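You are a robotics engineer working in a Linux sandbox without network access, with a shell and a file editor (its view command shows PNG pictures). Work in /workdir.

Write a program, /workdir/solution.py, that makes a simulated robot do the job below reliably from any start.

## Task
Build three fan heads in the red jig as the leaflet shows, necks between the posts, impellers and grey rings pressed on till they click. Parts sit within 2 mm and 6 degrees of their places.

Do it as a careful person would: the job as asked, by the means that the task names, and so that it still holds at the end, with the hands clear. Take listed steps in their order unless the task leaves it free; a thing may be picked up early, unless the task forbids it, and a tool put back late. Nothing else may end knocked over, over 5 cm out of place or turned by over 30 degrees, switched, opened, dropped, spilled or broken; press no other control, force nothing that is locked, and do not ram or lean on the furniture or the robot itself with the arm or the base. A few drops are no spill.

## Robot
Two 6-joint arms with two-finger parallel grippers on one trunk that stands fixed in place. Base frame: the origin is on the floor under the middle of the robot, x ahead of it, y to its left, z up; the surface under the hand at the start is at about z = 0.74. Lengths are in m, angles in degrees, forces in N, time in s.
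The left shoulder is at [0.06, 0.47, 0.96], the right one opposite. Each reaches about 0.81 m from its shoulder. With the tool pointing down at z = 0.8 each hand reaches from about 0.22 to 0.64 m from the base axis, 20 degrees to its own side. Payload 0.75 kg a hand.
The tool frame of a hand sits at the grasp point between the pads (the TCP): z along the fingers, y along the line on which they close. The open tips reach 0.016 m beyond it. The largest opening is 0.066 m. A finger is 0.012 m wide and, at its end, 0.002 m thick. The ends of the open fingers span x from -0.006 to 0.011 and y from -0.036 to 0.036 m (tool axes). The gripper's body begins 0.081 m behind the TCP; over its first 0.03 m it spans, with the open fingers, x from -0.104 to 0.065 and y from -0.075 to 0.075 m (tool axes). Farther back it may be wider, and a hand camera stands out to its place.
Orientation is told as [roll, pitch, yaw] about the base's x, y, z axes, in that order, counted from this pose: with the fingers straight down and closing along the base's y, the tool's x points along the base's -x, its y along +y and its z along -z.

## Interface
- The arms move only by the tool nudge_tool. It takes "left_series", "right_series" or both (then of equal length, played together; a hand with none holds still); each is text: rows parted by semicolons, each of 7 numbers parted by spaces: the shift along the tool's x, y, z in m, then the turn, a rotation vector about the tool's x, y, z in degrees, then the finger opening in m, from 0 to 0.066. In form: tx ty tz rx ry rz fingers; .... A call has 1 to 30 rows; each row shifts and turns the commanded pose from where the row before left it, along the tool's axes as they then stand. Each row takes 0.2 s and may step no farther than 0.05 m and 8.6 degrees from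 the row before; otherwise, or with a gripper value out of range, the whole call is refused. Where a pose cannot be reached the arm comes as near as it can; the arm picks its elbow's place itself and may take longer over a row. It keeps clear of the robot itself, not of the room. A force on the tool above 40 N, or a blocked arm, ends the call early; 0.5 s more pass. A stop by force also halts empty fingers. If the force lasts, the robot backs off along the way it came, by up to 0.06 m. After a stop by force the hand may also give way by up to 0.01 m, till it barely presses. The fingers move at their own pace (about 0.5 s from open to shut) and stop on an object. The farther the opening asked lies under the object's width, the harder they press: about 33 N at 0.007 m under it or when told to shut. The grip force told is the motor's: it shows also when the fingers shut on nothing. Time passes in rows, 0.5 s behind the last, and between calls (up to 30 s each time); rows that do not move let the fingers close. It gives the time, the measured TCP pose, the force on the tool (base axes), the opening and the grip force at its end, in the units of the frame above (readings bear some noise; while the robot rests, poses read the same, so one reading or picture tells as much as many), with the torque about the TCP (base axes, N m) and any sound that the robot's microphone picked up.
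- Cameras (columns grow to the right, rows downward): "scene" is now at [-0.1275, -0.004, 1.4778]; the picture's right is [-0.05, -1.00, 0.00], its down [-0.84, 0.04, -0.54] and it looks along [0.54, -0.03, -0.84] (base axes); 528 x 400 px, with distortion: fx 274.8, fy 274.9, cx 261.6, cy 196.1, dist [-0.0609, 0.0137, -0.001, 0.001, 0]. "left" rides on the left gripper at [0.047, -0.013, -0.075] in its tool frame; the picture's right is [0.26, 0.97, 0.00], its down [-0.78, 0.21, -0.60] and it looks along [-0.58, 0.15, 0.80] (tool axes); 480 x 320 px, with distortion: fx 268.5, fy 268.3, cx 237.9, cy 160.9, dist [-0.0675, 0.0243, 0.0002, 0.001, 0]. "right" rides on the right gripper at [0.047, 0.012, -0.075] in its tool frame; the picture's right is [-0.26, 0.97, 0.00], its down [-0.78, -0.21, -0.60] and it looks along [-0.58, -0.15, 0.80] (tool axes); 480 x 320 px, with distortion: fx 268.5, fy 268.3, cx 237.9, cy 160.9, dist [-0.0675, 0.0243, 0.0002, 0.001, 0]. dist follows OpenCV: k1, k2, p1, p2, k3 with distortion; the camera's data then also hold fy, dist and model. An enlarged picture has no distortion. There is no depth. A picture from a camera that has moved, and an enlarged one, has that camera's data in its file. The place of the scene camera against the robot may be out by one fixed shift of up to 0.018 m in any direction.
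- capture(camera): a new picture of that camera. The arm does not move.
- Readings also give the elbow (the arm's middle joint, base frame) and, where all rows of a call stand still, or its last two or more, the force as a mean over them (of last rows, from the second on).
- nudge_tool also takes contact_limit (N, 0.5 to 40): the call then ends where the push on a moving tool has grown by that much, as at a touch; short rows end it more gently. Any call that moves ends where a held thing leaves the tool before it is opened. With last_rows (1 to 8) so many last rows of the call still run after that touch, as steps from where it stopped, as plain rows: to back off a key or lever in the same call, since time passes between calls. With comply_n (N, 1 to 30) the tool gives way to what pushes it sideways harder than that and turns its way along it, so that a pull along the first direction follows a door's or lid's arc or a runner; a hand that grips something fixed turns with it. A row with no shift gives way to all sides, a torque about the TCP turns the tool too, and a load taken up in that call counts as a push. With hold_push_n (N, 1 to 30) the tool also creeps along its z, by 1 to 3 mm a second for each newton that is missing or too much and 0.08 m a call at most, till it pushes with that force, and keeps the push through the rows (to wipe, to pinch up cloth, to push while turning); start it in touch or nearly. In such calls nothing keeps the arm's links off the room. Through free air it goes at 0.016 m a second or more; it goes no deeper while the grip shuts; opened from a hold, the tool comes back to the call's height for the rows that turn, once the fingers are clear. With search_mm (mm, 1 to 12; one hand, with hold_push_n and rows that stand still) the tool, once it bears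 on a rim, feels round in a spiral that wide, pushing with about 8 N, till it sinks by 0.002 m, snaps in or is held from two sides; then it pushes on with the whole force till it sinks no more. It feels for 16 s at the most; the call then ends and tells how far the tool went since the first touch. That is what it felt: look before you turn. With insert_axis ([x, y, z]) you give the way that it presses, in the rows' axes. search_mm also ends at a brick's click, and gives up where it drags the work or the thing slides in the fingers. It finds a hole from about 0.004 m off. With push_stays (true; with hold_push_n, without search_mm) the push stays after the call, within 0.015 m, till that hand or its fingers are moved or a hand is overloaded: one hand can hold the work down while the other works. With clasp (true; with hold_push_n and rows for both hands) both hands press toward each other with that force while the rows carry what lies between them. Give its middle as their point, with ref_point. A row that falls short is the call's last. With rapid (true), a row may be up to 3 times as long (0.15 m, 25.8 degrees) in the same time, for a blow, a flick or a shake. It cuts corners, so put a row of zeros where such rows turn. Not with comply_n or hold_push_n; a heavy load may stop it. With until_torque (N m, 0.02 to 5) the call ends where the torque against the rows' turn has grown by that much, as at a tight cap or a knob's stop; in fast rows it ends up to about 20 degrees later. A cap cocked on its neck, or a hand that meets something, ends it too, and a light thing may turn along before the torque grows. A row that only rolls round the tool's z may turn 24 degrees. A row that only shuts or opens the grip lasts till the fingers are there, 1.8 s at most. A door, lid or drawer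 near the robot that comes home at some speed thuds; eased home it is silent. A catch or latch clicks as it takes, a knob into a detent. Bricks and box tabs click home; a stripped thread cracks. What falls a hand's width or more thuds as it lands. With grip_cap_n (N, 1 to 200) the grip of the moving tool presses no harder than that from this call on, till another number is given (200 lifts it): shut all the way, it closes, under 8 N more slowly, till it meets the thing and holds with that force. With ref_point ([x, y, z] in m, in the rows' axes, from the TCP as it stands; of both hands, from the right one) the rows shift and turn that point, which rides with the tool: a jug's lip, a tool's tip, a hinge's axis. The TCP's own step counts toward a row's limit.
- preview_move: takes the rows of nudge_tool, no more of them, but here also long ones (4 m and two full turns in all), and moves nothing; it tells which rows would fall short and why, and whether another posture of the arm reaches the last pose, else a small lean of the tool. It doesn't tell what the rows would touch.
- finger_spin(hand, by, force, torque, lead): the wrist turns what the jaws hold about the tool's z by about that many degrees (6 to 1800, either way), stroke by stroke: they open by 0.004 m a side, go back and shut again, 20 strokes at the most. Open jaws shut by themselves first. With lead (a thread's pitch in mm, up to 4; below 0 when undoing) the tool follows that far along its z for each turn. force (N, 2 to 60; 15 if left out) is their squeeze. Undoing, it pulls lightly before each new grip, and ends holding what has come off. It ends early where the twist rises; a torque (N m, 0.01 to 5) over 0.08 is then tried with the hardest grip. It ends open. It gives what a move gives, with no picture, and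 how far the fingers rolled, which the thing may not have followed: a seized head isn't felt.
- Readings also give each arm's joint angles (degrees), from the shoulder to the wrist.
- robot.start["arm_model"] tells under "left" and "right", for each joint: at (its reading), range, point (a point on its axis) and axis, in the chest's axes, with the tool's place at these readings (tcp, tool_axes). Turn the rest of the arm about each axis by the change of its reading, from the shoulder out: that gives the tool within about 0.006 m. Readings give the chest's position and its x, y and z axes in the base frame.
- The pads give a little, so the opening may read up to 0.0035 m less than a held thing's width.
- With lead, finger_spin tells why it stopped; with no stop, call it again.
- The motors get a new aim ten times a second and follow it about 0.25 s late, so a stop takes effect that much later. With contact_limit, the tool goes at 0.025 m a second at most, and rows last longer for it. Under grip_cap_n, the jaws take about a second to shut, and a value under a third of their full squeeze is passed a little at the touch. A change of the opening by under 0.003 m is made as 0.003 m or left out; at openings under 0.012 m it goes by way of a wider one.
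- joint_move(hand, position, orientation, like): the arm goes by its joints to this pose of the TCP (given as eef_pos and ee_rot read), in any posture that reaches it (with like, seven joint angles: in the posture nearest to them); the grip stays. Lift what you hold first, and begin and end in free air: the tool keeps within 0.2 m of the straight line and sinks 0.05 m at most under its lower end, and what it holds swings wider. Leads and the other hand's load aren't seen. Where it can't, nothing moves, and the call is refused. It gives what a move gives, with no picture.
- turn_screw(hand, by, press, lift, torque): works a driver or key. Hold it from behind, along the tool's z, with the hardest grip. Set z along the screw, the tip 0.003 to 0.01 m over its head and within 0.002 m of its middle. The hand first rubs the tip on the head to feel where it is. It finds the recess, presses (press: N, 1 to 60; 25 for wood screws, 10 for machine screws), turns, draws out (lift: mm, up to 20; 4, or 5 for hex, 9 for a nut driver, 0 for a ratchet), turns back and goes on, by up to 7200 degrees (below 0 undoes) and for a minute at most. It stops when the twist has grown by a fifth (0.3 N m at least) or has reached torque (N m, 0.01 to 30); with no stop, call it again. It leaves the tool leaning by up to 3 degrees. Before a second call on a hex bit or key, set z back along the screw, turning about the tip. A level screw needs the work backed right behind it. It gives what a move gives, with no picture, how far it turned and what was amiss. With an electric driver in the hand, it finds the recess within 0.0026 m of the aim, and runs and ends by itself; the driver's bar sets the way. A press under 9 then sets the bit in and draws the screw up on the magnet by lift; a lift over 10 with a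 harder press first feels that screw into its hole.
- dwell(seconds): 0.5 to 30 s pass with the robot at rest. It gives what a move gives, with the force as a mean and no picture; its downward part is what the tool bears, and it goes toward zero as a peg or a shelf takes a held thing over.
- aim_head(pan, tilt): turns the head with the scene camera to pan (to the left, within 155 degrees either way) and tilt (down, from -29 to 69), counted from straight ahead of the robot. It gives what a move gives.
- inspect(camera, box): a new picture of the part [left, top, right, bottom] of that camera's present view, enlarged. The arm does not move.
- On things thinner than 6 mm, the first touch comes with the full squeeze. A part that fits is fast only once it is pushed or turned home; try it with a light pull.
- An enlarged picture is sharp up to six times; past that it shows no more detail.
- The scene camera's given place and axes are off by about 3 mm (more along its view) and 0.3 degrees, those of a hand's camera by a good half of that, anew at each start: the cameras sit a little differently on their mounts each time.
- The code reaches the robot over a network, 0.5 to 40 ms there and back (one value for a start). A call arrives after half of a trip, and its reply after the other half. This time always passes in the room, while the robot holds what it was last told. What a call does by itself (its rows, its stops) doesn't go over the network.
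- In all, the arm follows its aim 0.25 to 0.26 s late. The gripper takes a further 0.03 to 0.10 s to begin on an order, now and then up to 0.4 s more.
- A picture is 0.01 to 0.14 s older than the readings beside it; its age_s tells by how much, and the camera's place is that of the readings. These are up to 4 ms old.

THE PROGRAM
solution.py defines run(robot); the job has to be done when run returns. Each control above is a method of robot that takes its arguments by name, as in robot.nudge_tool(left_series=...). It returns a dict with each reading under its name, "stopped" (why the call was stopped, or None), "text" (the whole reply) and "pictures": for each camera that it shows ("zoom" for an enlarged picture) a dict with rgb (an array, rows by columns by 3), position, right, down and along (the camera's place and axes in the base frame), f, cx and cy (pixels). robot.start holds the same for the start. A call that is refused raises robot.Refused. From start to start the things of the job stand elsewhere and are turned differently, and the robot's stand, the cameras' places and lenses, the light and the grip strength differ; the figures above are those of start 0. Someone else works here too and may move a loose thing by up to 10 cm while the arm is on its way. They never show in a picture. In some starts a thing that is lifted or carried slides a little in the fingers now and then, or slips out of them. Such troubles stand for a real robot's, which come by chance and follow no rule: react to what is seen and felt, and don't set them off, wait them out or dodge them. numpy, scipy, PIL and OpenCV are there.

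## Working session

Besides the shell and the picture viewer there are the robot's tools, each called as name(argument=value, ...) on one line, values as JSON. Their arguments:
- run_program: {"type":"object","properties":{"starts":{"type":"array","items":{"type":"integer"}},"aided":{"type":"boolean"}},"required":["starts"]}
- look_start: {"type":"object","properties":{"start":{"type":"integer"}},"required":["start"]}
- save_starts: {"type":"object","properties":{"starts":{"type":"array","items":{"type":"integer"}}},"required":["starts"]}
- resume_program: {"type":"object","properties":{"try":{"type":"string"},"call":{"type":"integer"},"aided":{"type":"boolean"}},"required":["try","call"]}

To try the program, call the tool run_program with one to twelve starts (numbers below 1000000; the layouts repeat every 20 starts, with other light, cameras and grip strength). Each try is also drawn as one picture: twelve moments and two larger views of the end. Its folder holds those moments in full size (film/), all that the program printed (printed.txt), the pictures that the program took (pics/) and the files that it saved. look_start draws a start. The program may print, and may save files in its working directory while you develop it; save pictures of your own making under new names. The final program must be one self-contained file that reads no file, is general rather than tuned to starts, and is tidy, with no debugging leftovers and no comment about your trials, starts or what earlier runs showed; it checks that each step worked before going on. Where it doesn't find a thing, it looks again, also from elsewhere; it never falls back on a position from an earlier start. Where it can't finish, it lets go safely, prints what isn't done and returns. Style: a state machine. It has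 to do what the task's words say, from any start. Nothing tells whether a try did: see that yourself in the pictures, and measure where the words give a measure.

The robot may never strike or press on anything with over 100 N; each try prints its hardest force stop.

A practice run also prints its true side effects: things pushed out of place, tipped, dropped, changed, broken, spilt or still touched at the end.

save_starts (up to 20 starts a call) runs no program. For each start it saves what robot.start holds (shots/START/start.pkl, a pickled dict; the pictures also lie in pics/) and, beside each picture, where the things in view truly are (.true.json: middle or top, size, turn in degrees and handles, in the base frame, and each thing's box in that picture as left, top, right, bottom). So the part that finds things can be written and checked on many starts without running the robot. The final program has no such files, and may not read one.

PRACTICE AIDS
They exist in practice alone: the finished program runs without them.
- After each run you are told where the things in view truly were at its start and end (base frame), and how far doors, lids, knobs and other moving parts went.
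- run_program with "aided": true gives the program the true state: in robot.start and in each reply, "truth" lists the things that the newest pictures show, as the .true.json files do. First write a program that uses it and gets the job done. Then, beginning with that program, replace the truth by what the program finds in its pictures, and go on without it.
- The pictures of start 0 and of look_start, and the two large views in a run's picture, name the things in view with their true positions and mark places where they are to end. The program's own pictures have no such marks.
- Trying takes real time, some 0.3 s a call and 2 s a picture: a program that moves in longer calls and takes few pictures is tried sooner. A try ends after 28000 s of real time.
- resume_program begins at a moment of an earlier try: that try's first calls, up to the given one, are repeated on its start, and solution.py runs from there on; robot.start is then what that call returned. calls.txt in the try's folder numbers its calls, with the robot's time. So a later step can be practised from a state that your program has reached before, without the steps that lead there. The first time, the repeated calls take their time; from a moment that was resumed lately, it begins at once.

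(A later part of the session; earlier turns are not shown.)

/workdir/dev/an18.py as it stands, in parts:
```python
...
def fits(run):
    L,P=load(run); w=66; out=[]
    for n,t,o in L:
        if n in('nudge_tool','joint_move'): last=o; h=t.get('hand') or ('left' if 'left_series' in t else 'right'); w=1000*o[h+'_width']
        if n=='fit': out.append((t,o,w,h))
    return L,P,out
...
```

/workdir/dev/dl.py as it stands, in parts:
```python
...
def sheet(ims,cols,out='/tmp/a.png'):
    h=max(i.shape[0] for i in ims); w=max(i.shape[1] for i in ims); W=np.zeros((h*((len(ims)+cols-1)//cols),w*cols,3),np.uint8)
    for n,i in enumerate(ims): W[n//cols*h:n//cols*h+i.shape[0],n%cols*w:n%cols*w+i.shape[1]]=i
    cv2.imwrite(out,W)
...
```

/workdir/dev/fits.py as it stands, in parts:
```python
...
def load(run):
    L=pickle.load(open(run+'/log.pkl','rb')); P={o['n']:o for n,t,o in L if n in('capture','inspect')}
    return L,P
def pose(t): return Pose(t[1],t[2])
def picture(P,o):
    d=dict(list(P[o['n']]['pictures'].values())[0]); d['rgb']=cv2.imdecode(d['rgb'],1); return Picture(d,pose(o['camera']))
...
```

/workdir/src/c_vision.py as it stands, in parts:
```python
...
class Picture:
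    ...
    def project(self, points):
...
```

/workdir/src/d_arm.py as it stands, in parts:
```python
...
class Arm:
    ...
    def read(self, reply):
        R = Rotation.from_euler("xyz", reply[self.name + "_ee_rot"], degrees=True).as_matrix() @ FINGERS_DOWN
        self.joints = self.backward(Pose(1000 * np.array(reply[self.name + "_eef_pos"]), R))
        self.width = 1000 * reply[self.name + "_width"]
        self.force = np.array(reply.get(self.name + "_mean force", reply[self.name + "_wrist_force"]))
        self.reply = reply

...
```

```bash
cd /workdir; ls runs; ls runs/015*; cat runs/015*/log.txt | cut -c1-170 | sed -n 1,260p
```

```text
002_start0
003_start0
004_start0
005_start0
006_start0
007_start0
008_start0
009_start0
010_start1
010_start2
011_start3
012_start0
012_start4
013_start106
013_start219
013_start28
013_start337
013_start51
014_start6
015_start12
016_start0
017_start0
calls.txt
film
film.png
log.pkl
log.txt
pics
printed.txt
solution.py
   0     0 begin
   7    12       fit jig 1.00/350 [24.5 13.6 -0.3 -1.7  2.1  2.8]
   7    12       fit fingers 0.91/110 [ 0.6  0.7 -0.5  0.  -0.   0.1]
   9    13       fit jig 1.00/351 [-0.9 -0.1 -1.4 -0.   0.3 -0.1]
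   9    13       fit fingers 0.89/110 [ 0.5  0.8 -0.4  0.  -0.   0.1]
  11    15       fit jig 0.99/246 [-0.3  0.1 -0.6 -0.1 -0.  -0.1]
  11    15       fit fingers 0.99/110 [ 0.5  0.6 -0.6  0.  -0.   0.2]
  13    18       fit jig 1.00/257 [-0.9  0.  -0.2  0.  -0.1  0. ]
  13    18       fit fingers 1.00/110 [ 0.1  0.8 -0.5  0.  -0.   0.2]
  16    27       fit jig 0.99/161 [ 1.2 -0.6  0.  -0.  -0.2  0.2]
  16    27       fit fingers 1.00/110 [ 0.9  0.  -0.5 -0.  -0.   0.1]
  18    29       fit jig 0.99/203 [ 0.4 -0.6 -0.1  0.1  0.1  0. ]
  18    29       fit fingers 0.99/110 [ 0.8  0.1 -0.7  0.  -0.1  0.1]
  23    42       fit jig 1.00/339 [31.  -4.3  2.5  3.4  2.2 -5.6]
  23    42       fit fingers 0.92/110 [ 0.7 -0.7 -1.5  0.  -0.1  0.2]
  25    43       fit jig 1.00/354 [ 1.7  1.1  2.3  0.3 -0.3  0.2]
  25    43       fit fingers 0.93/110 [ 0.7 -0.9 -1.4 -0.1 -0.1  0.2]
  27    46       fit jig 0.98/231 [-1.1 -0.4 -0.8  0.1  0.2  0.2]
  27    46       fit fingers 0.90/110 [ 0.4 -0.7 -1.6  0.  -0.   0.2]
  29    48       fit jig 1.00/252 [-0.5 -0.1  0.2 -0.1 -0.3 -0.1]
  29    48       fit fingers 1.00/110 [ 0.1 -0.9 -1.5 -0.  -0.1  0.2]
  32    57       fit jig 1.00/158 [ 0.1  1.   0.5  0.  -0.  -0.1]
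  32    57       fit fingers 0.97/110 [ 1.   0.  -1.5  0.  -0.   0.2]
  34    59       fit jig 0.98/204 [ 0.9  0.4  0.2  0.1  0.  -0. ]
  34    59       fit fingers 0.96/110 [ 0.8 -0.2 -1.8  0.  -0.   0.2]
  37    68 survey
  47    68 approach left rear grille [ 28.5 280.   -4. ] seat 0 t30 h-4/-4
  49    85       fit rear grille 0.94/353 [ 0.4  0.7 -2.3  0.  -0.   0. ]
  49    85 grasp
  51    86       fit rear grille 0.89/353 [-0.  -0.   0.  -0.1 -0.1 -0.1]
  55    89     grip e=[ 0.4 -0.3  0.4  0.2 -0.3  0.9]
  56    90     width w=53.3
  58    91       fit rear grille 0.81/337 [1.  1.7 0.4 0.4 0.1 0. ]
  58    91     held d=[1.  1.7 0.4 0.4 0.1 0. ] w=53.3
  58    91 insert
  60    94       fit rear grille 0.78/337 [-0.   0.   0.1 -0.1  0.1  0.1]
  60    94       fit built 1.00/75 [-0.2  0.1 -0.4  0.2  0.   0. ]
  64    96       fit rear grille 0.78/337 [ 0.  -0.  -0.1 -0.  -0.   0.1]
  64    96       fit built 0.96/71 [-0.2 -0.1  0.4  0.   0.  -0. ]
  70   100       fit rear grille 0.79/337 [-0.2  0.1 -0.   0.3  1.8 -0.1]
  70   100       fit built 0.93/55 [ 0.1 -0.4 -0.2  0.1  0.  -0.1]
  70   100     in e=[-0.7  0.2  1.2 -0.1  2.2  0.6] f=[-0.7  1.2  6.3]
  72   101       fit rear grille 0.76/337 [ 0.2 -0.   0.1 -0.3 -1.2 -0.1]
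  72   101       fit built 0.94/50 [ 0.1  0.  -0.5 -0.  -0.1  0. ]
  72   101     in e=[-0.4  0.3  0.4 -0.2  0.6  0.8] f=[0.1 1.3 8. ]
  74   102       fit rear grille 0.75/337 [-0.  -0.  -0.  -0.2  0.1 -0.1]
  74   102       fit built 0.96/50 [-0.  -0.1 -0.2  0.  -0.1 -0. ]
  74   102     push push=5 e=[-0.4  0.4  0.5 -0.5  0.8  0.6] f=[ 0.5  0.3 11.3]
  76   103       fit rear grille 0.75/337 [ 0.2  0.   0.3  0.5 -0.5  0.2]
  76   103       fit built 1.00/52 [ 0.1  0.1  0.   0.  -0.1  0. ]
  76   103     push push=10 e=[-0.5  0.3  0.3 -0.5  0.8  1.2] f=[ 7.5 -5.6 17.2]
  81   107       fit built 1.00/118 [-0.1  0.4  0.7 -0.   0.   0.1]
  81   107       fit rear grille 0.93/353 [ 0.4 -0.1 -0.6 -0.6 -0.   0.4]
  81   107     seated e=[-0.2  0.2 -0.2 -0.6 -0.   1.5] m=0.93
  81   107 approach left rear grille [ 25.9 374.1  -4. ] seat 1 t36 h12/-8
  83   110       fit rear grille 0.91/353 [-0.   1.  -2.6 -0.1  0.1 -0.3]
  83   110 grasp
  85   111       fit rear grille 0.87/353 [ 0.1 -0.2  0.2 -0.   0.2 -0. ]
  91   115     grip e=[-0.2 -1.2 -0.1 -0.1 -0.6 -0.6]
  92   117     width w=54.3
  94   118       fit rear grille 0.78/335 [-0.3  0.1  0.2  0.4 -0.2 -0.1]
  94   118     held d=[-0.3  0.1  0.2  0.4 -0.2 -0.1] w=54.3
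  94   118 insert
  96   121       fit rear grille 0.76/335 [ 0.  -0.  -0.1 -0.1  0.1  0. ]
  96   121       fit built 0.97/179 [-0.   0.1  0.4  0.2 -0.   0.1]
 100   123       fit rear grille 0.74/335 [ 0. -0. -0. -0.  0. -0.]
 100   123       fit built 0.97/153 [-0.  -0.2  0.3  0.   0.1 -0. ]
 105   126       fit rear grille 0.80/336 [-0.3  0.2  0.1  0.7  2.2 -0.2]
 105   126       fit built 0.95/126 [ 0.3  0.1 -0.1  0.  -0.  -0.1]
 105   126     in e=[-0.7  0.   1.1  0.1  2.6  0.3] f=[ 5.  -6.5  6.6]
 107   128       fit rear grille 0.73/336 [ 0.2 -0.1  0.  -0.6 -1.5 -0.1]
 107   128       fit built 0.92/127 [-0.3 -0.  -0.1 -0.  -0.1 -0. ]
 107   128     in e=[-0.2 -0.1  0.3 -0.6  0.5  0.6] f=[ 3.5 -4.1  6.8]
 109   129       fit rear grille 0.73/336 [ 0.2  0.   0.3  0.5 -0.7 -0.1]
 109   129       fit built 0.93/123 [-0.   0.1 -0.   0.1  0.   0. ]
 109   129     push push=5 e=[-0.3 -0.   0.1 -0.2  0.2  0.2] f=[ 0.5  1.1 10.7]
 111   130       fit rear grille 0.76/338 [ 1.2  0.2  1.   1.8 -1.4  0.3]
 111   130       fit built 0.97/106 [ 0.1 -0.  -0.1 -0.2 -0.1  0. ]
 111   130     push push=10 e=[-0.3 -0.1  0.2  0.2  0.4  1.4] f=[ 1.4 -0.2 17.6]
 116   134       fit built 0.99/206 [ 0.2 -0.   0.3  0.1  0.1  0.1]
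 116   134       fit rear grille 0.90/353 [ 0.2 -0.2 -0.3 -0.3  0.3 -0. ]
 116   134     seated e=[-0.1 -0.4  0.1 -0.3  0.3  1.2] m=0.9
 116   134 approach left rear grille [ 19.9 461.3  -4. ] seat None t30 h8/-44
 118   138       fit rear grille 0.98/353 [-0.6  1.4 -3.  -0.1 -0.1  0.9]
 118   138 grasp
 120   139       fit rear grille 0.88/353 [ 0.3 -0.1 -0.1 -0.1 -0.  -0.1]
 122   140     grip e=[-0.4  0.7 -0.2 -0.  -0.3  1.6]
 123   142     width w=53.0
 125   143       fit rear grille 0.85/335 [ 1.3  0.4  0.6  0.9  0.4 -0. ]
 125   143     held d=[ 1.3  0.4  0.6  0.9  0.4 -0. ] w=53.0
 125   143 put_down
 127   146       fit rear grille 0.66/335 [ 0.  -0.1 -0.1 -0.2 -0.3 -0.1]
 129   148     down p=[-172.2    3.4   -9.1] tilt=0.6
 133   155 approach right rear grille [-172.2    3.4   -9.1] seat 2 t30 h44/4
 135   159       fit rear grille 0.84/353 [ 0.1  1.8 -0.5 -0.2 -0.1  1. ]
 135   159 grasp
 137   160       fit rear grille 0.75/353 [ 0.4  0.2  0.1 -0.1 -0.  -0. ]
 139   162     grip e=[-0.4 -0.7 -0.4  0.2 -0.2 -0.4]
 140   163     width w=53.3
 142   164       fit rear grille 0.72/335 [ 0.6 -0.1  0.2 -0.1 -0.1 -0.2]
 142   164     held d=[ 0.6 -0.1  0.2 -0.1 -0.1 -0.2] w=53.3
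 142   164 insert
 144   166       fit rear grille 0.81/335 [-0.  -0.   0.1 -0.2 -0.4 -0. ]
 144   166       fit built 0.96/274 [-0.4 -0.3  0.6  0.1 -0.1  0.1]
 147   168       fit rear grille 0.84/335 [-0.   0.  -0.1  0.2  0.1  0. ]
 147   168       fit built 0.96/238 [ 0.1  0.3 -0.2 -0.1 -0.1 -0.1]
 151   170       fit rear grille 0.86/335 [-0.4  0.1  0.   0.3  2.3  0. ]
 151   170       fit built 0.94/227 [ 0.  -0.1 -0.1  0.1 -0.1  0.1]
 151   170     in e=[-0.9 -0.1  1.2  0.6  2.7 -0.1] f=[-5.5 -5.5  5.5]
 153   171       fit rear grille 0.83/335 [ 0.2 -0.1  0.  -0.3 -1.1 -0. ]
 153   171       fit built 0.94/225 [ 0.   0.1 -0.   0.1 -0.  -0.1]
 153   171     in e=[-0.1  0.3  0.5 -0.3  0.5  0.5] f=[1.4 1.  6.8]
 155   172       fit rear grille 0.80/335 [-0.  -0.1  0.1 -0.2 -0.  -0. ]
 155   172       fit built 0.94/219 [-0.  -0.2  0.1 -0.1 -0.   0.1]
 155   172     push push=5 e=[ 0.   0.3  0.5  0.2  0.5 -0.3] f=[ 3.1  1.5 10.1]
 157   174       fit rear grille 0.76/335 [ 0.  -0.2  0.5 -0.9 -0.3 -0.1]
 157   174       fit built 0.91/216 [ 0.1 -0.  -0.  -0.  -0.  -0. ]
 157   174     push push=10 e=[-0.5 -0.3  0.2 -0.1  0.7 -1.2] f=[ 4.1  1.4 15.5]
 162   177       fit built 0.95/280 [ 0.1 -0.1  0.2 -0.2  0.2 -0. ]
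 162   177       fit rear grille 0.93/353 [ 0.1 -0.1 -0.3 -0.3  0.3  0. ]
 162   177     seated e=[-0.4 -0.2 -0.2 -0.3  0.3 -1.2] m=0.93
 162   177 approach right motor [-144.4 -272.2   -4. ] seat None t24 h44/72
 165   188       fit motor 0.54/134 [-0.7  0.3 -3.1 -0.  -0.  -0.4]
 165   188 grasp
 167   189       fit motor 0.51/134 [ 0.3  0.3  0.1 -0.  -0.   0. ]
 175   195     grip e=[-0.8 -0.  -0.7  1.  -0.3  2.4]
 176   196     width w=16.4
 178   197       fit motor 0.46/107 [ 0.   0.5  0.5 -0.  -0.6 -0. ]
 178   197     held d=[ 0.   0.5  0.5 -0.  -0.6 -0. ] w=16.4
 178   197 put_down
 180   200       fit motor 0.61/108 [-0.   0.2  0.4  0.3  0.   0. ]
 182   201     down p=[-172.2   -0.7   -8.9] tilt=0.25
 187   213 approach left motor [-172.2   -0.7   -8.9] seat 0 t30 h-68/-92
 190   222       fit motor 0.55/134 [-0.3 -2.3 -1.8  0.   0.  -0. ]
 190   222 grasp
 192   223       fit motor 0.46/134 [ 0.1 -0.7 -1.6 -0.   0.  -0. ]
 198   227     grip e=[-0.1  0.  -0.6 -0.3  0.3  0.6]
 199   228     width w=16.4
 201   229       fit motor 0.35/109 [-0.9 -0.   0.1 -0.  -0.5 -0. ]
 201   229     held d=[0. 0. 0. 0. 0. 0.] w=16.4
 201   229 insert
 203   232       fit motor 0.46/110 [-0.4  0.2  0.5 -0.5 -1.2  0. ]
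 203   232       fit built 0.93/219 [-0.4  0.1  0.   0.2 -0.2  0.1]
 207   234       fit motor 0.50/110 [ 0.  -0.2  0.5 -0.4  0.   0. ]
 207   234       fit built 0.88/205 [ 0.3  0.1  0.1  0.  -0.   0. ]
 210   236       fit motor 0.49/111 [ 0.2 -0.   0.7  0.4 -0.2  0.1]
 210   236       fit built 0.71/204 [ 0.2  0.5  0.7 -0.  -0.1  0.2]
 210   236     in e=[ 0.3  0.   1.5  1.2 -0.5  0.2] f=[-8.8  3.7  4. ]
 212   236       fit motor 0.53/111 [-0.  -0.1  0.4 -0.2  0.1  0.1]
 212   236       fit built 0.78/203 [-0.3 -0.4 -0.4 -0.1  0.2 -0. ]
 212   236     in e=[-0.1 -0.4 -0.8  0.9 -0.5  0.2] f=[-2.7 -0.1  3.8]
 214   238       fit motor 0.47/112 [ 0.   0.1  0.1 -0.  -0.1  0. ]
 214   238       fit built 0.79/206 [-0.   0.  -0.1 -0.   0.1 -0.2]
 214   238     push push=5 e=[ 0.1 -0.2 -1.1  1.2 -1.  -0.5] f=[-2.7 -1.5  9.8]
 216   239       fit motor 0.42/112 [-0.3  0.1  0.8 -0.2  0.8  0. ]
 216   239       fit built 0.75/208 [ 0.4  0.1 -0.1 -0.1  0.1  0.1]
 216   239     push push=10 e=[-0.3  0.1 -0.3  1.9 -0.9 -0.8] f=[ 1.2 -4.6 17.4]
 221   243       fit built 0.97/353 [-0.7 -0.4  0.   0.1 -0.1 -0.1]
 221   243       fit motor 0.55/134 [ 0.6 -0.1 -1.5  0.2 -0.2  0.1]
 221   243     seated e=[ 0.1 -0.1 -1.6  0.2 -0.2 -0.6] m=0.55
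 224   252 approach right motor [-133.9 -361.4   -4.2] seat 1 t24 h32/56
 227   261       fit motor 0.54/134 [-0.7  0.3 -2.  -0.1 -0.1 -0. ]
 227   261 grasp
 229   262       fit motor 0.47/134 [ 0.2  0.1 -0.6 -0.   0.  -0. ]
 234   266     grip e=[-1.1  0.1 -0.7  1.3 -1.2  2.4]
 235   267     width w=16.4
 237   268       fit motor 0.57/108 [-0.6 -0.3  0.1  1.1  0.3 -0. ]
 237   268     held d=[-0.6 -0.3  0.1  1.1  0.3 -0. ] w=16.4
 237   268 insert
 239   271       fit motor 0.73/108 [-0.2  0.  -0.2  0.1  0.3 -0. ]
 239   271       fit built 0.93/335 [ 0.4 -0.3  0.4  0.1 -0.1  0. ]
 246   276       fit motor 0.71/108 [-0.1 -0.1  0.4 -0.1  0.3 -0. ]
 246   276       fit built 0.86/318 [-0.4  0.   0.2  0.   0.1  0. ]
 249   277       fit motor 0.68/108 [ 0.3  0.2  0.7 -0.  -0.4 -0.1]
 249   277       fit built 0.82/295 [ 0.1 -0.  -0.2  0.1 -0.  -0.1]
 249   277     in e=[-0.5 -0.3  2.9 -0.5 -0.1  0.6] f=[3.3 4.3 4.3]
 251   278       fit motor 0.61/108 [ 0.   0.2  0.1  0.3  0.  -0.1]
 251   278       fit built 0.84/297 [ 0.   0.1 -0.  -0.1 -0.1  0. ]
 251   278     in e=[-0.4 -0.1  0.6  0.1  0.2 -0.2] f=[-1.4 -0.4  7.8]
 253   280       fit motor 0.72/109 [-0.  -0.   0.2  0.1  0.2  0. ]
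 253   280       fit built 0.83/293 [-0.1 -0.   0.   0.1 -0.1 -0. ]
 253   280     push push=5 e=[-0.4 -0.3  0.7  0.1  0.1  0. ] f=[0.4 0.8 9.8]
 255   281       fit motor 0.71/109 [-0.   0.2 -0.1  0.5  0.3 -0. ]
 255   281       fit built 0.85/289 [ 0.  -0.1  0.  -0.1  0.  -0. ]
 255   281     push push=10 e=[-0.4 -0.3  0.2  0.1 -0.   0.3] f=[-1.1 -0.6 15.4]
 260   285       fit built 0.91/701 [-0.   0.4 -0.  -0.5 -0.3  0.2]
 260   285       fit motor 0.69/134 [ 0.2  0.2 -3.3  0.  -0.5 -0. ]
 260   285     seated e=[-0.3 -0.  -3.1  0.  -0.5  0.4] m=0.69
 260   285 approach right motor [-121.8 -452.7   -4.2] seat 2 t24 h20/56
 262   289       fit motor 0.57/134 [-1.3  0.4 -3.  -0.   0.   3.9]
 262   289 grasp
 264   290       fit motor 0.54/134 [-0.1 -0.1 -0.9  0.  -0.   0. ]
 274   297     grip e=[ 0.5 -0.6 -0.2  0.4 -1.   0.2]
 275   298     width w=16.4
 277   300       fit motor 0.59/109 [-0.3  0.7  0.7 -0.1 -0.2  0.1]
 277   300     held d=[-0.3  0.7  0.7 -0.1 -0.2  0.1] w=16.4
 277   300 insert
 279   303       fit motor 0.59/108 [-0.1  0.4 -0.1  0.8  0.2 -0.1]
 279   303       fit built 0.91/302 [-0.3 -0.2  0.8  0.2 -0.3 -0. ]
 283   305       fit motor 0.67/108 [ 0.1 -0.1 -0.4 -0.  -0.3 -0.1]
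 283   305       fit built 0.84/276 [ 0.1  0.1  0.2  0.  -0.2 -0. ]
 285   306       fit motor 0.58/110 [ 0.9 -0.3  0.1  0.1 -3.4 -0. ]
 285   306       fit built 0.68/268 [ 0.2 -0.7  0.9 -0.1 -0.5 -0.3]
 285   306     in e=[-0.1 -1.3  0.7 -0.3 -2.8  0.2] f=[3.2 1.8 3.7]
 287   307       fit motor 0.67/111 [ 0.5  0.1  1.4  0.  -0.6  0. ]
 287   307       fit built 0.78/275 [-0.1  0.4 -0.7 -0.1 -0.1  0. ]
 287   307     in e=[ 0.4 -1.   0.3  0.4 -1.6 -2.6] f=[-7.9 -4.5  3.4]
 289   308       fit motor 0.67/111 [ 0.2  0.   0.3  0.1 -0.3 -0.1]
 289   308       fit built 0.80/275 [ 0.2 -0.   0.3  0.4  0.2  0. ]
 289   308     push push=5 e=[ 0.6 -1.   0.5 -0.3 -1.5 -2.9] f=[-7.5 -3.8  8.9]
 291   309       fit motor 0.68/112 [-0.   0.1  0.7 -0.2  0.5  0. ]
 291   309       fit built 0.76/273 [-0.1 -0.3  0.1  0.1  0.   0. ]
 291   309     push push=10 e=[ 0.4 -0.8  0.9 -0.8 -1.  -2.7] f=[ 1.7  2.6 15.2]
 296   314       fit built 0.92/406 [-0.1  0.5 -0.   0.1  0.   0. ]
 296   314       fit motor 0.78/134 [-0.5  0.6 -3.8 -0.1 -0.1 -0.1]
 296   314     seated e=[-0.1 -0.1 -3.  -0.1 -0.1 -2.8] m=0.78
 296   314 approach right impeller [ -78.1 -265.3   -3.4] seat None t30 h40/68
 298   316       fit impeller 0.92/210 [ 1.1 -0.4 -1.7  0.3  0.1  0.1]
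 298   316 grasp
 300   318       fit impeller 0.89/170 [-0.   0.1 -0.3  0.1  0.1  0.2]
 304   320     grip e=[-0.1 -0.1 -0.5  0.4 -0.7  0.5]
 305   322     width w=14.3
 307   323       fit impeller 0.97/116 [ 0.1 -0.2 -0.1  0.1 -0.1 -0. ]
 307   323     held d=[ 0.1 -0.2 -0.1  0.1 -0.1 -0. ] w=14.3
 307   323 put_down
 309   325       fit impeller 0.80/114 [-0.1  0.1  0.1  0.4  0.2 -0. ]
 311   327     down p=[-169.2    0.5   -8.6] tilt=0.09
 316   339 approach left impeller [-169.2    0.5   -8.6] seat 0 t30 h-44/-20
 318   343       fit impeller 0.84/209 [ 0.1 -1.3  0.4 -0.1 -0.1 -0.1]
 318   343 grasp
 320   344       fit impeller 0.78/171 [-0.  -0.1 -0.5 -0.1 -0.   0.1]
 324   347     grip e=[ 0.3  0.3 -0.2  0.  -0.1  0.6]
 325   348     width w=14.3
 327   349       fit impeller 0.84/116 [ 0.8 -0.3  0.3 -0.5 -0.1  0.1]
 327   349     held d=[ 0.8 -0.3  0.3 -0.5 -0.1  0.1] w=14.3
 327   349 insert
 329   351       fit impeller 0.74/117 [ 0.   0.   0.1  0.2 -0.1 -0.2]
 329   351       fit built 0.76/506 [-0.4  0.4  0.5  0.1 -0.5  0.1]
 332   353       fit impeller 0.75/116 [-0.  -0.  -0.  -0.5  0.2  0. ]
 332   353       fit built 0.78/513 [ 0.1  0.  -0.3  0.  -0.1 -0. ]
 335   354       fit impeller 0.65/120 [ 0.6 -0.4  0.1 -0.6 -2.5 -0.4]
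 335   354       fit built 0.76/549 [-0.4 -0.   0.1  0.1  0.1 -0.2]
 335   354     in e=[-0.9  0.8  1.3 -0.4 -1.8 -0.9] f=[0.9 0.1 5.7]
 337   355       fit impeller 0.68/120 [-0.2  0.3 -0.1  0.6  0.8  0.1]
 337   355       fit built 0.72/544 [ 0.2 -0.1 -0.1 -0.   0.1 -0. ]
 337   355     in e=[-0.4  0.6  1.1 -0.  -0.4 -0.3] f=[-6.9  6.2  7.3]
 339   356       fit impeller 0.71/119 [-0.   0.  -0.   0.   0.2 -0. ]
 339   356       fit built 0.73/546 [-0.2 -0.1 -0.1  0.   0.1 -0.1]
 339   356     in e=[-0.3  0.4  1.  -0.  -0.1 -0.2] f=[-9.1  7.7  6.7]
 341   357       fit impeller 0.66/117 [-0.  -0.1  0.1 -0.1 -0.1 -0.1]
 341   357       fit built 0.74/547 [ 0.2  0.1  0.   0.  -0.1  0.2]
 341   357     in e=[-0.3  0.4  1.2 -0.2  0.1 -0.4] f=[-7.2  6.3  6.5]
 343   358       fit impeller 0.65/117 [ 0. -0. -0.  0. -0.  0.]
 343   358       fit built 0.75/546 [-0.1  0.  -0.  -0.  -0.  -0. ]
 343   358     in e=[-0.4  0.5  1.1 -0.2  0.1 -0.3] f=[-5.   4.4  7.6]
 345   359       fit impeller 0.66/117 [-0.   0.   0.   0.1  0.   0. ]
 345   359       fit built 0.76/546 [ 0.  -0.   0.  -0.  -0.1 -0. ]
 345   359     in e=[-0.4  0.5  1.2 -0.   0.2 -0.3] f=[-4.1  4.3  7.2]
 347   360       fit impeller 0.73/117 [ 0.   0.2 -0.1  0.5  0.1 -0.2]
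 347   360       fit built 0.76/551 [ 0.2  0.1 -0.1  0.1 -0.   0.1]
```

```bash
cd /workdir; cat dev/an14.py dev/an18.py dev/fits.py dev/dl.py dev/an13.py; ls shots | head -40
```

```text
exec(open('/workdir/dev/dl.py').read())
import time,collections
for r in (106,28,219):
    L=pickle.load(open(f'/workdir/runs/013_start{r}/log.pkl','rb'))
    class R:
        start=L[0][2]
        it=iter([o for n,t,o in L if n=='inspect'])
        def aim_head(s,**k): pass
        def capture(s,**k): return [o for n,t,o in L if n=='capture'][0]
        def inspect(s,**k): return next(s.it)
    b=Bench(R()); b.find_jig(0,45); b.survey(); A=[Arm(R(),h) for h in ('left','right')]
    for a in A: a.base=b.base
    print(r,b.base.inverse().p); t0=time.time()
    for K in LEAFLET_ORDER:
        out=[]
        for s in range(3):
            p=min((p for p in b.parts if p.kind is K and p.seat is None),key=lambda p:apart(p.pose.p,SEATS[s].p))
            for i in range(3):
                c=plan_carry(b,A,p,s)
                if c is None: out.append('NONE'); p.seat=s; break
                q1,q2=c.arm.joints_for(c.first_tool),c.arm.joints_for(c.last_tool)
                out.append('%s%s c%.0f t%d h%d/%d e%d/%d w%d/%d'%(c.arm.name[0],c.seat,c.cost,c.tilt,c.first_heading,c.last_heading,q1[2],q2[2],q1[5],q2[5])); p.pose=c.goal; p.seat=c.seat
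                if p.seat is not None: break
        print('  ',K.name[-6:],' | '.join(out))
    print(time.time()-t0)
exec(open('/workdir/dev/fits.py').read().split("if __name__")[0])
import collections
KS={K.name:K for K in LEAFLET_ORDER}
def others(o,width):
    return [(KS[n].shape if n in KS else JIG if n=='jig' else gripper_shape(width),pose(p)) for n,p in o['others']]
def fits(run):
    L,P=load(run); w=66; out=[]
    for n,t,o in L:
        if n in('nudge_tool','joint_move'): last=o; h=t.get('hand') or ('left' if 'left_series' in t else 'right'); w=1000*o[h+'_width']
        if n=='fit': out.append((t,o,w,h))
    return L,P,out
if __name__=='__main__':
  L,P,F=fits(sys.argv[1]); R=collections.defaultdict(list); D=[]
  for i,(t,o,w,h) in enumerate(F):
    if t in KS and o['pose'][1][2]<2 and w>KS[t].opening-1.5 and abs(o['pose'][1][1])+abs(o['pose'][1][0])>120:
        pic=picture(P,o); f=Fit(pic,KS[t].shape,pose(o['pose']),[9,9,9,.3,.3,9],others(o,w))
        floor=-10 if abs(o['pose'][1][1])<60 else -6
        R[t,'loose'].append(f.pose.p[2]-floor)
    if t in KS and o['doubt']==[2,2,3,1,1,5]:
        b=F[i-1][1]; pic=picture(P,b); oth=[x for x in others(o,w) if x[0] is not JIG]+[(KS[t].shape,pose(o['pose']))]
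        j=Fit(pic,JIG,Pose(),[3,3,3,.5,.5,.5],oth,radius=3); pic.camera=j.pose.inverse()@pic.camera
        f=Fit(pic,KS[t].shape,pose(o['pose']),[9,9,9,1,1,9],others(o,w),radius=3)
        print(t[-8:],'jig %.2f/%d'%(j.match,j.count),'m %.2f'%f.match,(f.pose.p-SEATS[int(round(1-f.pose.p[1]/95))].raised(KS[t].seated).p),'tilt %.1f'%f.pose.tilt)
  for k,v in R.items(): print(k,np.array(v).round(1))
"""fits.py RUN n1,n2,... [cols scale]: overlays of logged fits at those call numbers"""
exec(open('/workdir/dev/dl.py').read())
def load(run):
    L=pickle.load(open(run+'/log.pkl','rb')); P={o['n']:o for n,t,o in L if n in('capture','inspect')}
    return L,P
def pose(t): return Pose(t[1],t[2])
def picture(P,o):
    d=dict(list(P[o['n']]['pictures'].values())[0]); d['rgb']=cv2.imdecode(d['rgb'],1); return Picture(d,pose(o['camera']))
if __name__=='__main__':
    L,P=load(sys.argv[1]); ims=[]; k=float(sys.argv[4]) if len(sys.argv)>4 else 1
    for c in map(int,sys.argv[2].split(',')):
        F=[o for n,t,o in L if n=='fit' and o['n']==c]
        if not F:
            im=cv2.resize(cv2.imdecode(list(P[c]['pictures'].values())[0]['rgb'],1)[...,::-1],None,fx=k,fy=k)
        else:
            pic=picture(P,F[0]); im=cv2.resize(pic.rgb[...,::-1],None,fx=k,fy=k,interpolation=cv2.INTER_CUBIC).clip(0,255).astype(np.uint8)
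        for o in F:
            if not o['count']: continue
            pic.camera=pose(o['camera'])
            for u,g in zip(pic.project(pose(o['pose'])@o['edges'][:,POINT]),o['agrees']): cv2.circle(im,tuple(np.round(((u+.5)*k-.5)*16).astype(int)),10,(0,255,0) if g else (0,0,255),-1,cv2.LINE_AA,4)
        im=np.ascontiguousarray(im); cv2.putText(im,str(c),(4,16),0,.55,(0,255,255),1); ims.append(im)
    sheet(ims,int(sys.argv[3]) if len(sys.argv)>3 else 3)
import sys,pickle,glob; sys.path.insert(0,'/workdir/dev')
for f in sorted(glob.glob('/workdir/src/[a-m]_*.py')): exec(compile(open(f).read(),f,'exec'))
np.set_printoptions(linewidth=200,suppress=True,precision=2)
def draw(pic,items,k=2,gain=1.0):
    im=cv2.convertScaleAbs(cv2.resize(pic.rgb[...,::-1],None,fx=k,fy=k,interpolation=cv2.INTER_CUBIC).clip(0,255),alpha=gain)
    for it in items:
        if isinstance(it,tuple): E,pose=it; good=np.ones(len(E),bool)
        elif it.count: E,pose,good=it.edges,it.pose,it.agrees
        else: continue
        for u,g in zip(pic.project(pose@E[:,POINT]),good): cv2.circle(im,tuple(np.round(((u+.5)*k-.5)*16).astype(int)),16 if k<2 else 22,(0,255,0) if g else (0,0,255),-1,cv2.LINE_AA,4)
    return im
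def sheet(ims,cols,out='/tmp/a.png'):
    h=max(i.shape[0] for i in ims); w=max(i.shape[1] for i in ims); W=np.zeros((h*((len(ims)+cols-1)//cols),w*cols,3),np.uint8)
    for n,i in enumerate(ims): W[n//cols*h:n//cols*h+i.shape[0],n%cols*w:n%cols*w+i.shape[1]]=i
    cv2.imwrite(out,W)
def shape_ba(make,g0,sg,obs,reaches=(6,4,3,2,2)):
    """obs: list of [picture,pose,doubt,args]; make(g,*args)->Shape"""
    g=np.array(g0,float); g0=g.copy(); sg=np.array(sg,float); G=[o[1] for o in obs]
    for reach in reaches:
        M=[]
        for pic,pose,d,a in obs:
            S=make(g,*a); S.edges=np.c_[S.edges,np.arange(len(S.edges))]; E=pic.visible(S,pose); u,n=pic.trace(E,pose); off,st=pic.find_edges(u,n,E[:,CONTRAST],reach)
            M.append((E[:,-1].astype(int),u+off[:,None]*n,n,np.sqrt(np.clip(st/3-.3,0,1.5))))
        def res(x):
            r=[(x[:len(g)]-g0)/sg]
            for i,((pic,_,d,a),(ix,t,n,w)) in enumerate(zip(obs,M)):
                s=x[len(g)+6*i:][:6]; m=((pic.project(G[i].moved(s)@make(x[:len(g)],*a).edges[ix][:,POINT])-t)*n).sum(1)
                c=reach/4; r+=[w*np.sign(m)*c*np.sqrt(np.log1p((m/c)**2)),s/d]
            return np.concatenate(r)
        x=least_squares(res,np.r_[g,np.concatenate([a.step_to(o[1]) for a,o in zip(G,obs)])],diff_step=None,max_nfev=8).x; g=x[:len(g)]
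        for i,o in enumerate(obs): o[1]=G[i].moved(x[len(g)+6*i:][:6])
        print(reach,g)
    print(x[len(g):].reshape(-1,6))
    return g
exec(open('/workdir/dev/dl.py').read())
import time,collections
ims=[]
for r in (106,28,51,219,337):
    L=pickle.load(open(f'/workdir/runs/013_start{r}/log.pkl','rb'))
    class R:
        it=iter([o for n,t,o in L if n=='inspect'])
        def aim_head(s,**k): pass
        def capture(s,**k): return [o for n,t,o in L if n=='capture'][0]
        def inspect(s,**k): return next(s.it)
    truth={}
    for n,t,o in L:
        if n!='note':
            for x in o.get('truth',[]): truth[(x['name'],tuple(x['centre']))]=x
    b=Bench(R()); t0=time.time(); S=[]; sp=b.sight_parts
    def rec(p,pl):
        x=list(sp(p,pl)); S.extend(x); return x
    b.sight_parts=rec
    print(r,b.find_jig(0,45)); b.survey(); print(len(b.parts),round(time.time()-t0,1),len(b.free_places))
    for K in LEAFLET_ORDER:
        out=[]
        for m,k,p in sorted(S,key=lambda s:-s[0]):
            if k is K:
                w=b.base.inverse()@(p@((-11,0,0) if K is BARREL else (0,0,0))); d=min((1000*np.array(t[1][:2])-w[:2] for t in truth if K.name.split()[-1] in t[0]),key=np.linalg.norm)
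                out.append('%s%.2f(%d,%d)'%('*' if any(x.pose is p for x in b.parts) else '',m,*d))
        print('  ',K.name[-8:],' '.join(out[:7]))
    im=np.zeros((300,650,3),np.uint8); w=b.base.inverse()@b.free_places
    for x,y,z in w: cv2.circle(im,(int(325-y/2),int(400-x/2)),1,(0,160,0),-1)
    for p in b.parts: x,y,z=b.base.inverse()@p.pose.p; cv2.circle(im,(int(325-y/2),int(400-x/2)),int(p.kind.radius/2),(255,255,255),1)
    ims.append(im)
sheet(ims,2)
0
1
10
11
12
13
14
15
16
17
18
19
2
3
4
5
6
7
8
9
```

```bash
cd /workdir; cat runs/015*/log.txt | cut -c1-150 | grep -v "fit built" | sed -n 215,520p | grep -v "^.*  fit " | head -190
```

```text
 351   363     push push=12 e=[-0.4  0.6  0.2 -0.8 -0.5 -0.2] f=[ 4.6 -4.5 18.6]
 353   364     push push=16 e=[-1.2  1.2  0.5 -3.5 -4.1 -0.5] f=[-4.9  3.9 23.8]
 355   365     push push=20 e=[-2.3  1.5  0.8 -4.9 -6.9 -1. ] f=[-9.2  7.4 29.2]
 360   369     seated e=[ 0.5  0.2  1.3  0.3  0.1 -0.6] m=0.63
 362   374 approach right impeller [ -62.6 -352.7   -3.5] seat 1 t30 h28/60
 365   383 grasp
 373   389     grip e=[ 0.4 -0.1 -0.3  0.2 -0.4 -0.1]
 374   390     width w=14.3
 376   391     held d=[ 1.6  0.4 -0.4  0.4 -0.1  3.7] w=14.3
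 376   391 insert
 390   402     in e=[ 0.  -0.1  1.4 -0.  -0.5  0.8] f=[2.9 2.8 6. ]
 392   403     in e=[ 0.1 -0.1  1.1 -0.2 -0.5  0.5] f=[-10.4  -8.5   7.9]
 394   404     in e=[-0.1 -0.2  1.2 -0.1 -0.4  0.2] f=[-7.8 -4.9  6.7]
 396   405     in e=[-0.1 -0.2  1.2 -0.  -0.3  0.2] f=[-10.   -9.3   7. ]
 398   406     in e=[-0.1 -0.2  1.2 -0.2 -0.3  0.1] f=[-8.  -6.9  5.9]
 400   407     in e=[-0.1 -0.2  1.2 -0.1 -0.2  0.1] f=[-0.9 -0.9  6.8]
 402   408     push push=4 e=[ 0.2 -0.1  1.1 -0.2  0.  -0.1] f=[3.9 2.7 9.6]
 404   409     push push=8 e=[ 0.1 -0.4  1.  -0.3 -1.2  0.6] f=[-2.  -1.1 14.3]
 405   410   !! nudge_tool None ['heard: snap']
 406   410     push push=12 e=[-0.1 -0.4  0.3  1.5 -2.  -0.1] f=[-6.9 -4.9 18.6]
 408   412     push push=16 e=[-0.7 -1.1  0.8  3.8 -3.9 -0.2] f=[-8.3 -6.9 24.2]
 410   413     push push=20 e=[-1.1 -1.5  1.2  4.5 -4.8 -1.1] f=[-12.3 -10.2  27.9]
 415   417     seated e=[ 0.5  0.2  0.3  0.3  0.1 -1.2] m=0.67
 415   417 approach right impeller [ -54.9 -440.3   -3.7] seat 2 t30 h20/56
 417   421 grasp
 424   426     grip e=[-0.5  0.1 -0.4  0.3 -0.6 -0.5]
 425   427     width w=14.6
 427   428     held d=[ 0.9 -0.2  0.2  0.1 -0.1 -0.2] w=14.6
 427   428 insert
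 436   435     in e=[-0.8 -1.4  1.9  0.1 -0.8  2.4] f=[0.2 0.1 4.1]
 438   436     in e=[ 0.2 -0.3  0.7  0.2 -0.7  1.3] f=[-7.5 -5.8  5.9]
 440   437     push push=4 e=[-0.1 -0.6  0.6  0.3 -0.4  0.4] f=[1.5 0.8 8.8]
 442   439     push push=8 e=[-0.2 -0.7  0.7  0.8 -1.3  0.9] f=[ 2.2  1.4 13.8]
 444   440     push push=12 e=[-0.7 -1.1  1.   2.3 -1.9  1.9] f=[-0.7 -0.1 18.8]
 445   441   !! nudge_tool None ['heard: snap']
 446   441     push push=16 e=[-1.5 -1.3  0.4  4.9 -6.7  3.1] f=[-4.2 -2.2 23.1]
 448   442     push push=20 e=[-1.6 -1.4  0.5  5.4 -6.7  3.1] f=[-7.  -4.1 26.1]
 453   447     seated e=[ 0.4  0.4 -0.3 -0.2  0.3  4.4] m=0.68
 456   456 approach left barrel [-48.5 277.3  -5.1] seat 0 t30 h-4/-4
 458   459 grasp
 463   464     grip e=[-0.3  0.6  0.4  0.1 -0.5  1.3]
 464   465     width w=55.6
 466   466     held d=[ 0.9 -0.6  0.  -0.9 -1.9 -0.2] w=55.6
 466   466 insert
 476   473     in e=[ 0.1  0.2  0.2  0.3 -0.6  1.1] f=[ 5.  -3.6  9.6]
 478   474     push push=5 e=[ 0.2  0.1  0.  -0.1 -0.7  1.3] f=[-2.   1.5 11.9]
 480   475     push push=10 e=[-0.1  0.9 -0.3 -1.2  0.   1.9] f=[-1.1  2.2 17. ]
 485   479     seated e=[0.1 0.1 0.7 0.2 0.  0.6] m=0.9
 485   479 approach left barrel [-52.9 367.6  -4.9] seat 1 t30 h-52/-52
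 488   489 grasp
 493   494     grip e=[-0.3 -0.1  0.3 -0.6 -0.3  0.9]
 494   496     width w=55.1
 496   496     held d=[ 1.1 -0.1  0.1  0.5 -1.   1.1] w=55.1
 496   496 insert
 509   506     in e=[-0.8  0.6 -0.4  1.2 -0.1  0.3] f=[-12.8  12.2   4.5]
 511   508     push push=5 e=[-0.3  0.5 -0.6  0.7 -0.1  0.8] f=[ 9.9 -9.5 10.7]
 513   509     push push=10 e=[-0.4  0.7 -0.9  0.7 -0.5  0.9] f=[ 3.4 -3.2 16.9]
 518   513     seated e=[-0.5  0.  -0.7  0.6 -0.1  0.4] m=0.91
 518   513 approach left barrel [-59.4 456.4  -5.1] seat None t30 h-64/-64
 520   517 grasp
 528   524     grip e=[-0.8 -0.7  0.5 -0.  -0.   1.6]
 529   525     width w=55.6
 531   526     held d=[ 0.3  0.5  0.2  0.6 -1.1 -1.9] w=55.6
 531   526 put_down
 535   532     down p=[-175.2    2.    -9. ] tilt=0.71
 540   544 approach right barrel [-175.2    2.    -9. ] seat 2 t30 h28/28
 542   548 grasp
 550   555     grip e=[-0.1 -0.2 -0.6  0.3 -0.3 -0.1]
 551   556     width w=55.4
 553   557     held d=[ 0.   0.4  0.4 -0.  -0.3  0.2] w=55.4
 553   557 insert
 561   563     in e=[-0.7 -0.5 -0.5  0.1  0.2 -0.4] f=[0.1 0.1 3.8]
 563   564     push push=5 e=[-0.7 -0.3 -3.8  0.5 -0.6 -0.2] f=[6.  5.4 8.1]
 565   565     push push=10 e=[-0.6 -0.6 -4.   0.4 -0.7 -0.3] f=[-1.6  0.2 15.3]
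 570   569     seated e=[-0.4 -0.6 -3.9  0.4 -0.1 -0.1] m=0.92
 570   569 approach right circuit board carrier [   9.5 -252.2   -3.9] seat None t30 h16/44
 572   572 grasp
 577   575     grip e=[-0.7  0.9 -0.4  0.3 -0.1 -0.9]
 578   576     width w=31.5
 580   577     held d=[ 0.2 -1.   0.2 -0.2 -0.3 -0.1] w=31.5
 580   577 put_down
 584   582     down p=[-169.4    3.    -8. ] tilt=0.01
 588   588 approach left circuit board carrier [-169.4    3.    -8. ] seat 0 t30 h-68/-56
 591   597 grasp
 596   600     grip e=[ 1.   0.2 -0.1  0.1 -0.2 -0.3]
 597   602     width w=31.2
 599   603     held d=[-0.9 -0.5  0.3  0.2 -0.2 -0. ] w=31.2
 599   603 insert
 609   610     in e=[-0.4  0.7  2.5  1.4  0.3 -1. ] f=[ 1.6 -0.6  7.3]
 611   611     in e=[0.1 0.1 2.3 0.7 0.2 0.7] f=[ 4.5 -3.7  8.6]
 613   612     in e=[ 0.5 -0.3  2.6  0.6 -0.3  0.9] f=[ 2.4 -3.2  8.2]
 615   613     in e=[ 0.6 -0.4  2.7  0.4 -0.5  1.1] f=[ 3.4 -1.7  9.3]
 617   614     in e=[ 0.6 -0.4  2.6  0.2 -0.5  1.2] f=[ 4.  -2.8  9.7]
 619   615     in e=[ 0.6 -0.4  2.5  0.2 -0.5  1.2] f=[ 3.7 -1.8  9.4]
 621   616     push push=5 e=[ 0.5 -0.3  2.4  0.1 -0.5  1. ] f=[-0.9 -1.1 10.1]
 623   617     push push=10 e=[ 0.6 -0.2  2.3  0.7 -0.7 -0.1] f=[ 4.6 -3.3 16.1]
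 628   621     seated e=[-0.7 -0.1  2.6  0.1  0.1 -0.4] m=0.92
 631   631 approach right circuit board carrier [  20.6 -341.5   -4. ] seat 1 t30 h4/28
 633   634 grasp
 638   637     grip e=[-0.1  1.  -0.1 -0.1 -0.4 -0.7]
 639   639     width w=31.2
 641   640     held d=[-0.1 -0.8  0.4 -0.5  0.4  0. ] w=31.2
 641   640 insert
 649   646     in e=[-0.5  0.5  2.6  0.1  0.8 -0.9] f=[-4.1 -3.8  8.8]
 651   647     in e=[ 0.9  1.8  2.5  0.2  0.5 -0.7] f=[-5.9 -4.9  6.8]
 653   648     in e=[ 0.9  1.8  2.5  0.1  0.4 -0.9] f=[3.1 2.9 7.5]
 655   649     in e=[ 1.1  2.   2.4  0.   0.5 -1. ] f=[6.8 6.2 9.4]
 657   650     in e=[ 1.2  2.   2.5  0.   0.5 -1.2] f=[5.7 6.5 8.2]
 659   651     in e=[ 1.2  2.   2.5  0.   0.5 -1.4] f=[6.1 6.8 8.3]
 661   652     push push=5 e=[ 0.7  1.6  2.3  0.3  0.3 -1.9] f=[6.5 5.8 9.8]
 663   653     push push=10 e=[ 0.   0.8  2.2  1.   0.1 -1.5] f=[ 3.7  3.6 16.7]
 668   657     seated e=[-0.1 -0.2  2.7 -0.   0.  -1.3] m=0.98
 668   657 approach right circuit board carrier [  29.4 -429.2   -3.9] seat 2 t30 h12/56
 671   669 grasp
 679   675     grip e=[-0.9  0.1  0.4  0.5 -0.3 -0.1]
 680   676     width w=31.2
 682   677     held d=[ 0.6 -0.4  0.5 -0.5  0.   0. ] w=31.2
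 682   677 insert
 689   683     in e=[ 1.3  0.5  2.8 -1.6  0.9  1.4] f=[-0.1 -1.7  9.3]
 691   684     in e=[ 1.8  0.9  3.2 -1.6  0.2  1.2] f=[3.7 2.3 9.7]
 693   685     in e=[ 2.2  1.   3.5 -1.  -0.   0.3] f=[ 0.4  0.7 10.3]
 695   686     in e=[ 2.1  1.1  3.4 -0.8  0.1 -0. ] f=[3.3 1.2 9.8]
 697   687     in e=[ 2.1  1.1  3.5 -0.8  0.   0. ] f=[ 3.9  1.8 11.7]
 699   688     in e=[ 2.2  1.1  3.5 -0.8  0.   0. ] f=[ 3.6  1.8 10.3]
 701   689     push push=5 e=[ 1.8  0.8  2.9 -0.8 -0.3  0.8] f=[ 1.9  2.5 10.8]
 703   690     push push=10 e=[ 1.6  0.8  2.7 -1.4 -0.2  2.1] f=[ 1.6  2.9 16.3]
 708   694     seated e=[-0.1  1.2  3.1 -0.6  0.3  2.2] m=0.91
 711   704 approach left grey ring [114.7 289.4  -4.2] seat 0 t30 h0/-16
 713   707 grasp
 717   710     grip e=[-0.3  0.8 -0.2  0.3  0.1  0.8]
 718   711     width w=55.6
 720   712     held d=[ 0.6 -0.2  0.4  0.5  0.1  0.1] w=55.6
 720   712 insert
 727   717     in e=[-0.2 -0.1  2.7  0.8  0.1  0.7] f=[-6.4  4.2  9.3]
 729   718     in e=[-0.2 -0.2  2.9 -0.3  0.2  2.4] f=[ 1.7 -1.6  9.5]
 731   719     in e=[-0.1 -0.3  2.9 -1.  -0.2  2.2] f=[-0.6 -0.7  8.9]
 733   720     in e=[-0.2 -0.3  2.5 -0.1 -0.5  1. ] f=[-4.8  1.8  8.6]
 735   721     in e=[-0.2 -0.2  2.4 -0.  -0.4  1.1] f=[-5.3  2.7  8. ]
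 737   722     in e=[-0.2 -0.2  2.4 -0.1 -0.3  1.2] f=[-5.1  3.5  8.1]
 739   723     push push=4 e=[-0.5  0.1  2.3 -0.  -0.3  1.1] f=[-2.7  1.6  9.8]
 741   724     push push=8 e=[-0.8  0.1  2.  -0.7  0.4  1.2] f=[ 2.4 -2.6 13.9]
 742   726   !! nudge_tool None ['heard: snap']
 743   726     push push=12 e=[-2.1  0.8  1.4  0.5  0.2  0.8] f=[-4.1  3.8 19.2]
 745   727     push push=16 e=[-2.2  1.1  1.3  0.2 -0.1  1.8] f=[-2.2  1.7 25. ]
 747   728     push push=20 e=[-1.7  2.2  1.3 -1.2  0.8  2.4] f=[-4.   3.7 28.6]
 752   732     seated e=[-0.5  0.2  1.5  0.2 -0.1  2.4] m=0.9
 752   732 approach left grey ring [108.7 375.4  -4.1] seat None t30 h-24/-68
 755   744 grasp
 761   748     grip e=[ 0.7 -0.3 -0.6  0.1 -0.5  0.8]
 762   749     width w=55.1
 764   750     held d=[ 0.8  0.9  0.3  0.4 -0.   0.2] w=55.1
 764   750 put_down
 768   755     down p=[-170.9    0.4   -9.6] tilt=0.26
 773   767 approach right grey ring [-170.9    0.4   -9.6] seat 1 t30 h68/56
 776   776 grasp
 783   781     grip e=[-0.9 -0.4 -0.6  0.2  0.3  0.2]
 784   782     width w=55.4
 786   783     held d=[-0.   1.   0.3 -0.3 -0.2  0.1] w=55.4
 786   783 insert
 792   787     in e=[ 0.3  0.4  1.4 -0.4 -0.2  1.9] f=[-1.4 -2.1  7.3]
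 794   788     in e=[ 0.4  0.3  1.4  0.4 -0.1  1.1] f=[3.  3.  7.9]
 796   789     in e=[ 0.4  0.4  1.3  0.6 -0.3  0.9] f=[5.5 5.4 8.8]
 798   790     in e=[ 0.  -0.   1.4  0.6  0.1  0.7] f=[-10.5  -9.1   8. ]
 800   791     in e=[ 0.1 -0.   1.4  0.5 -0.   0.7] f=[-7.4 -6.6  6.6]
```

View /workdir/runs/015_start12/film.png

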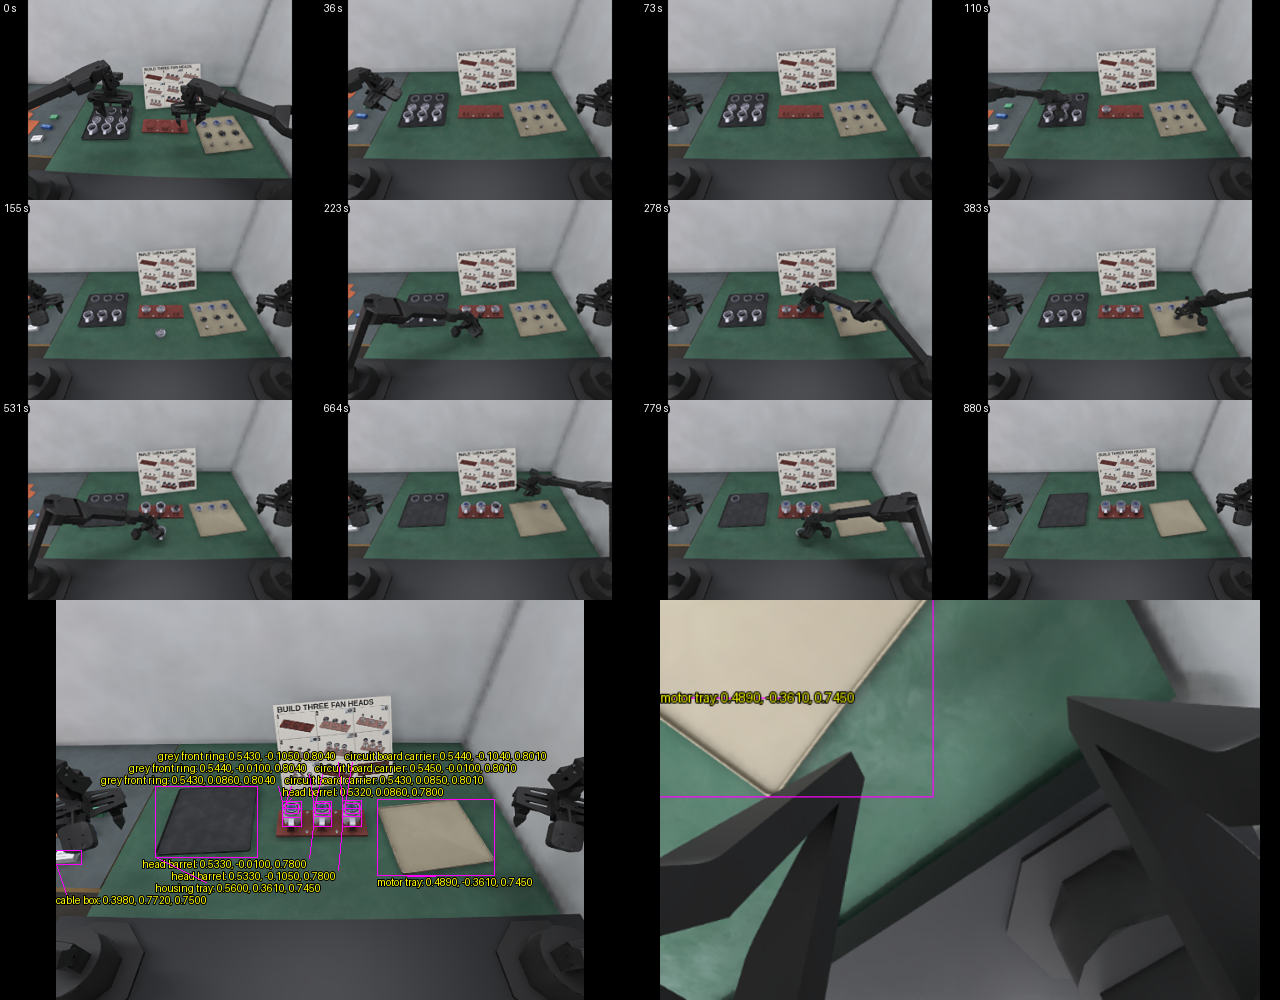

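```bash
cd /workdir; python3 dev/fits.py runs/015_start12 167,178,221,260 2 1.6; cp /tmp/a.png /tmp/m1.png; python3 - <<'E'
exec(open('/workdir/dev/fits.py').read().split("if __name__")[0])
L,P=load('/workdir/runs/015_start12')
ims=[]
for c in (167,178,221,229,237,260,264,296):
    o=[o for n,t,o in L if n=='fit' and o['n']==c and t=='motor'][0]
    pic=picture(P,o); u=pic.project(pose(o['pose'])@np.array([[0,0,14.]]))[0].astype(int)
    im=cv2.copyMakeBorder(pic.rgb[...,::-1].astype(np.uint8),80,80,80,80,0)[u[1]+80-50:u[1]+80+50,u[0]+80-40:u[0]+80+40]
    ims.append(cv2.resize(im,None,fx=4,fy=4,interpolation=cv2.INTER_CUBIC))
sheet(ims,4)
E
```

```text
(no output)
```

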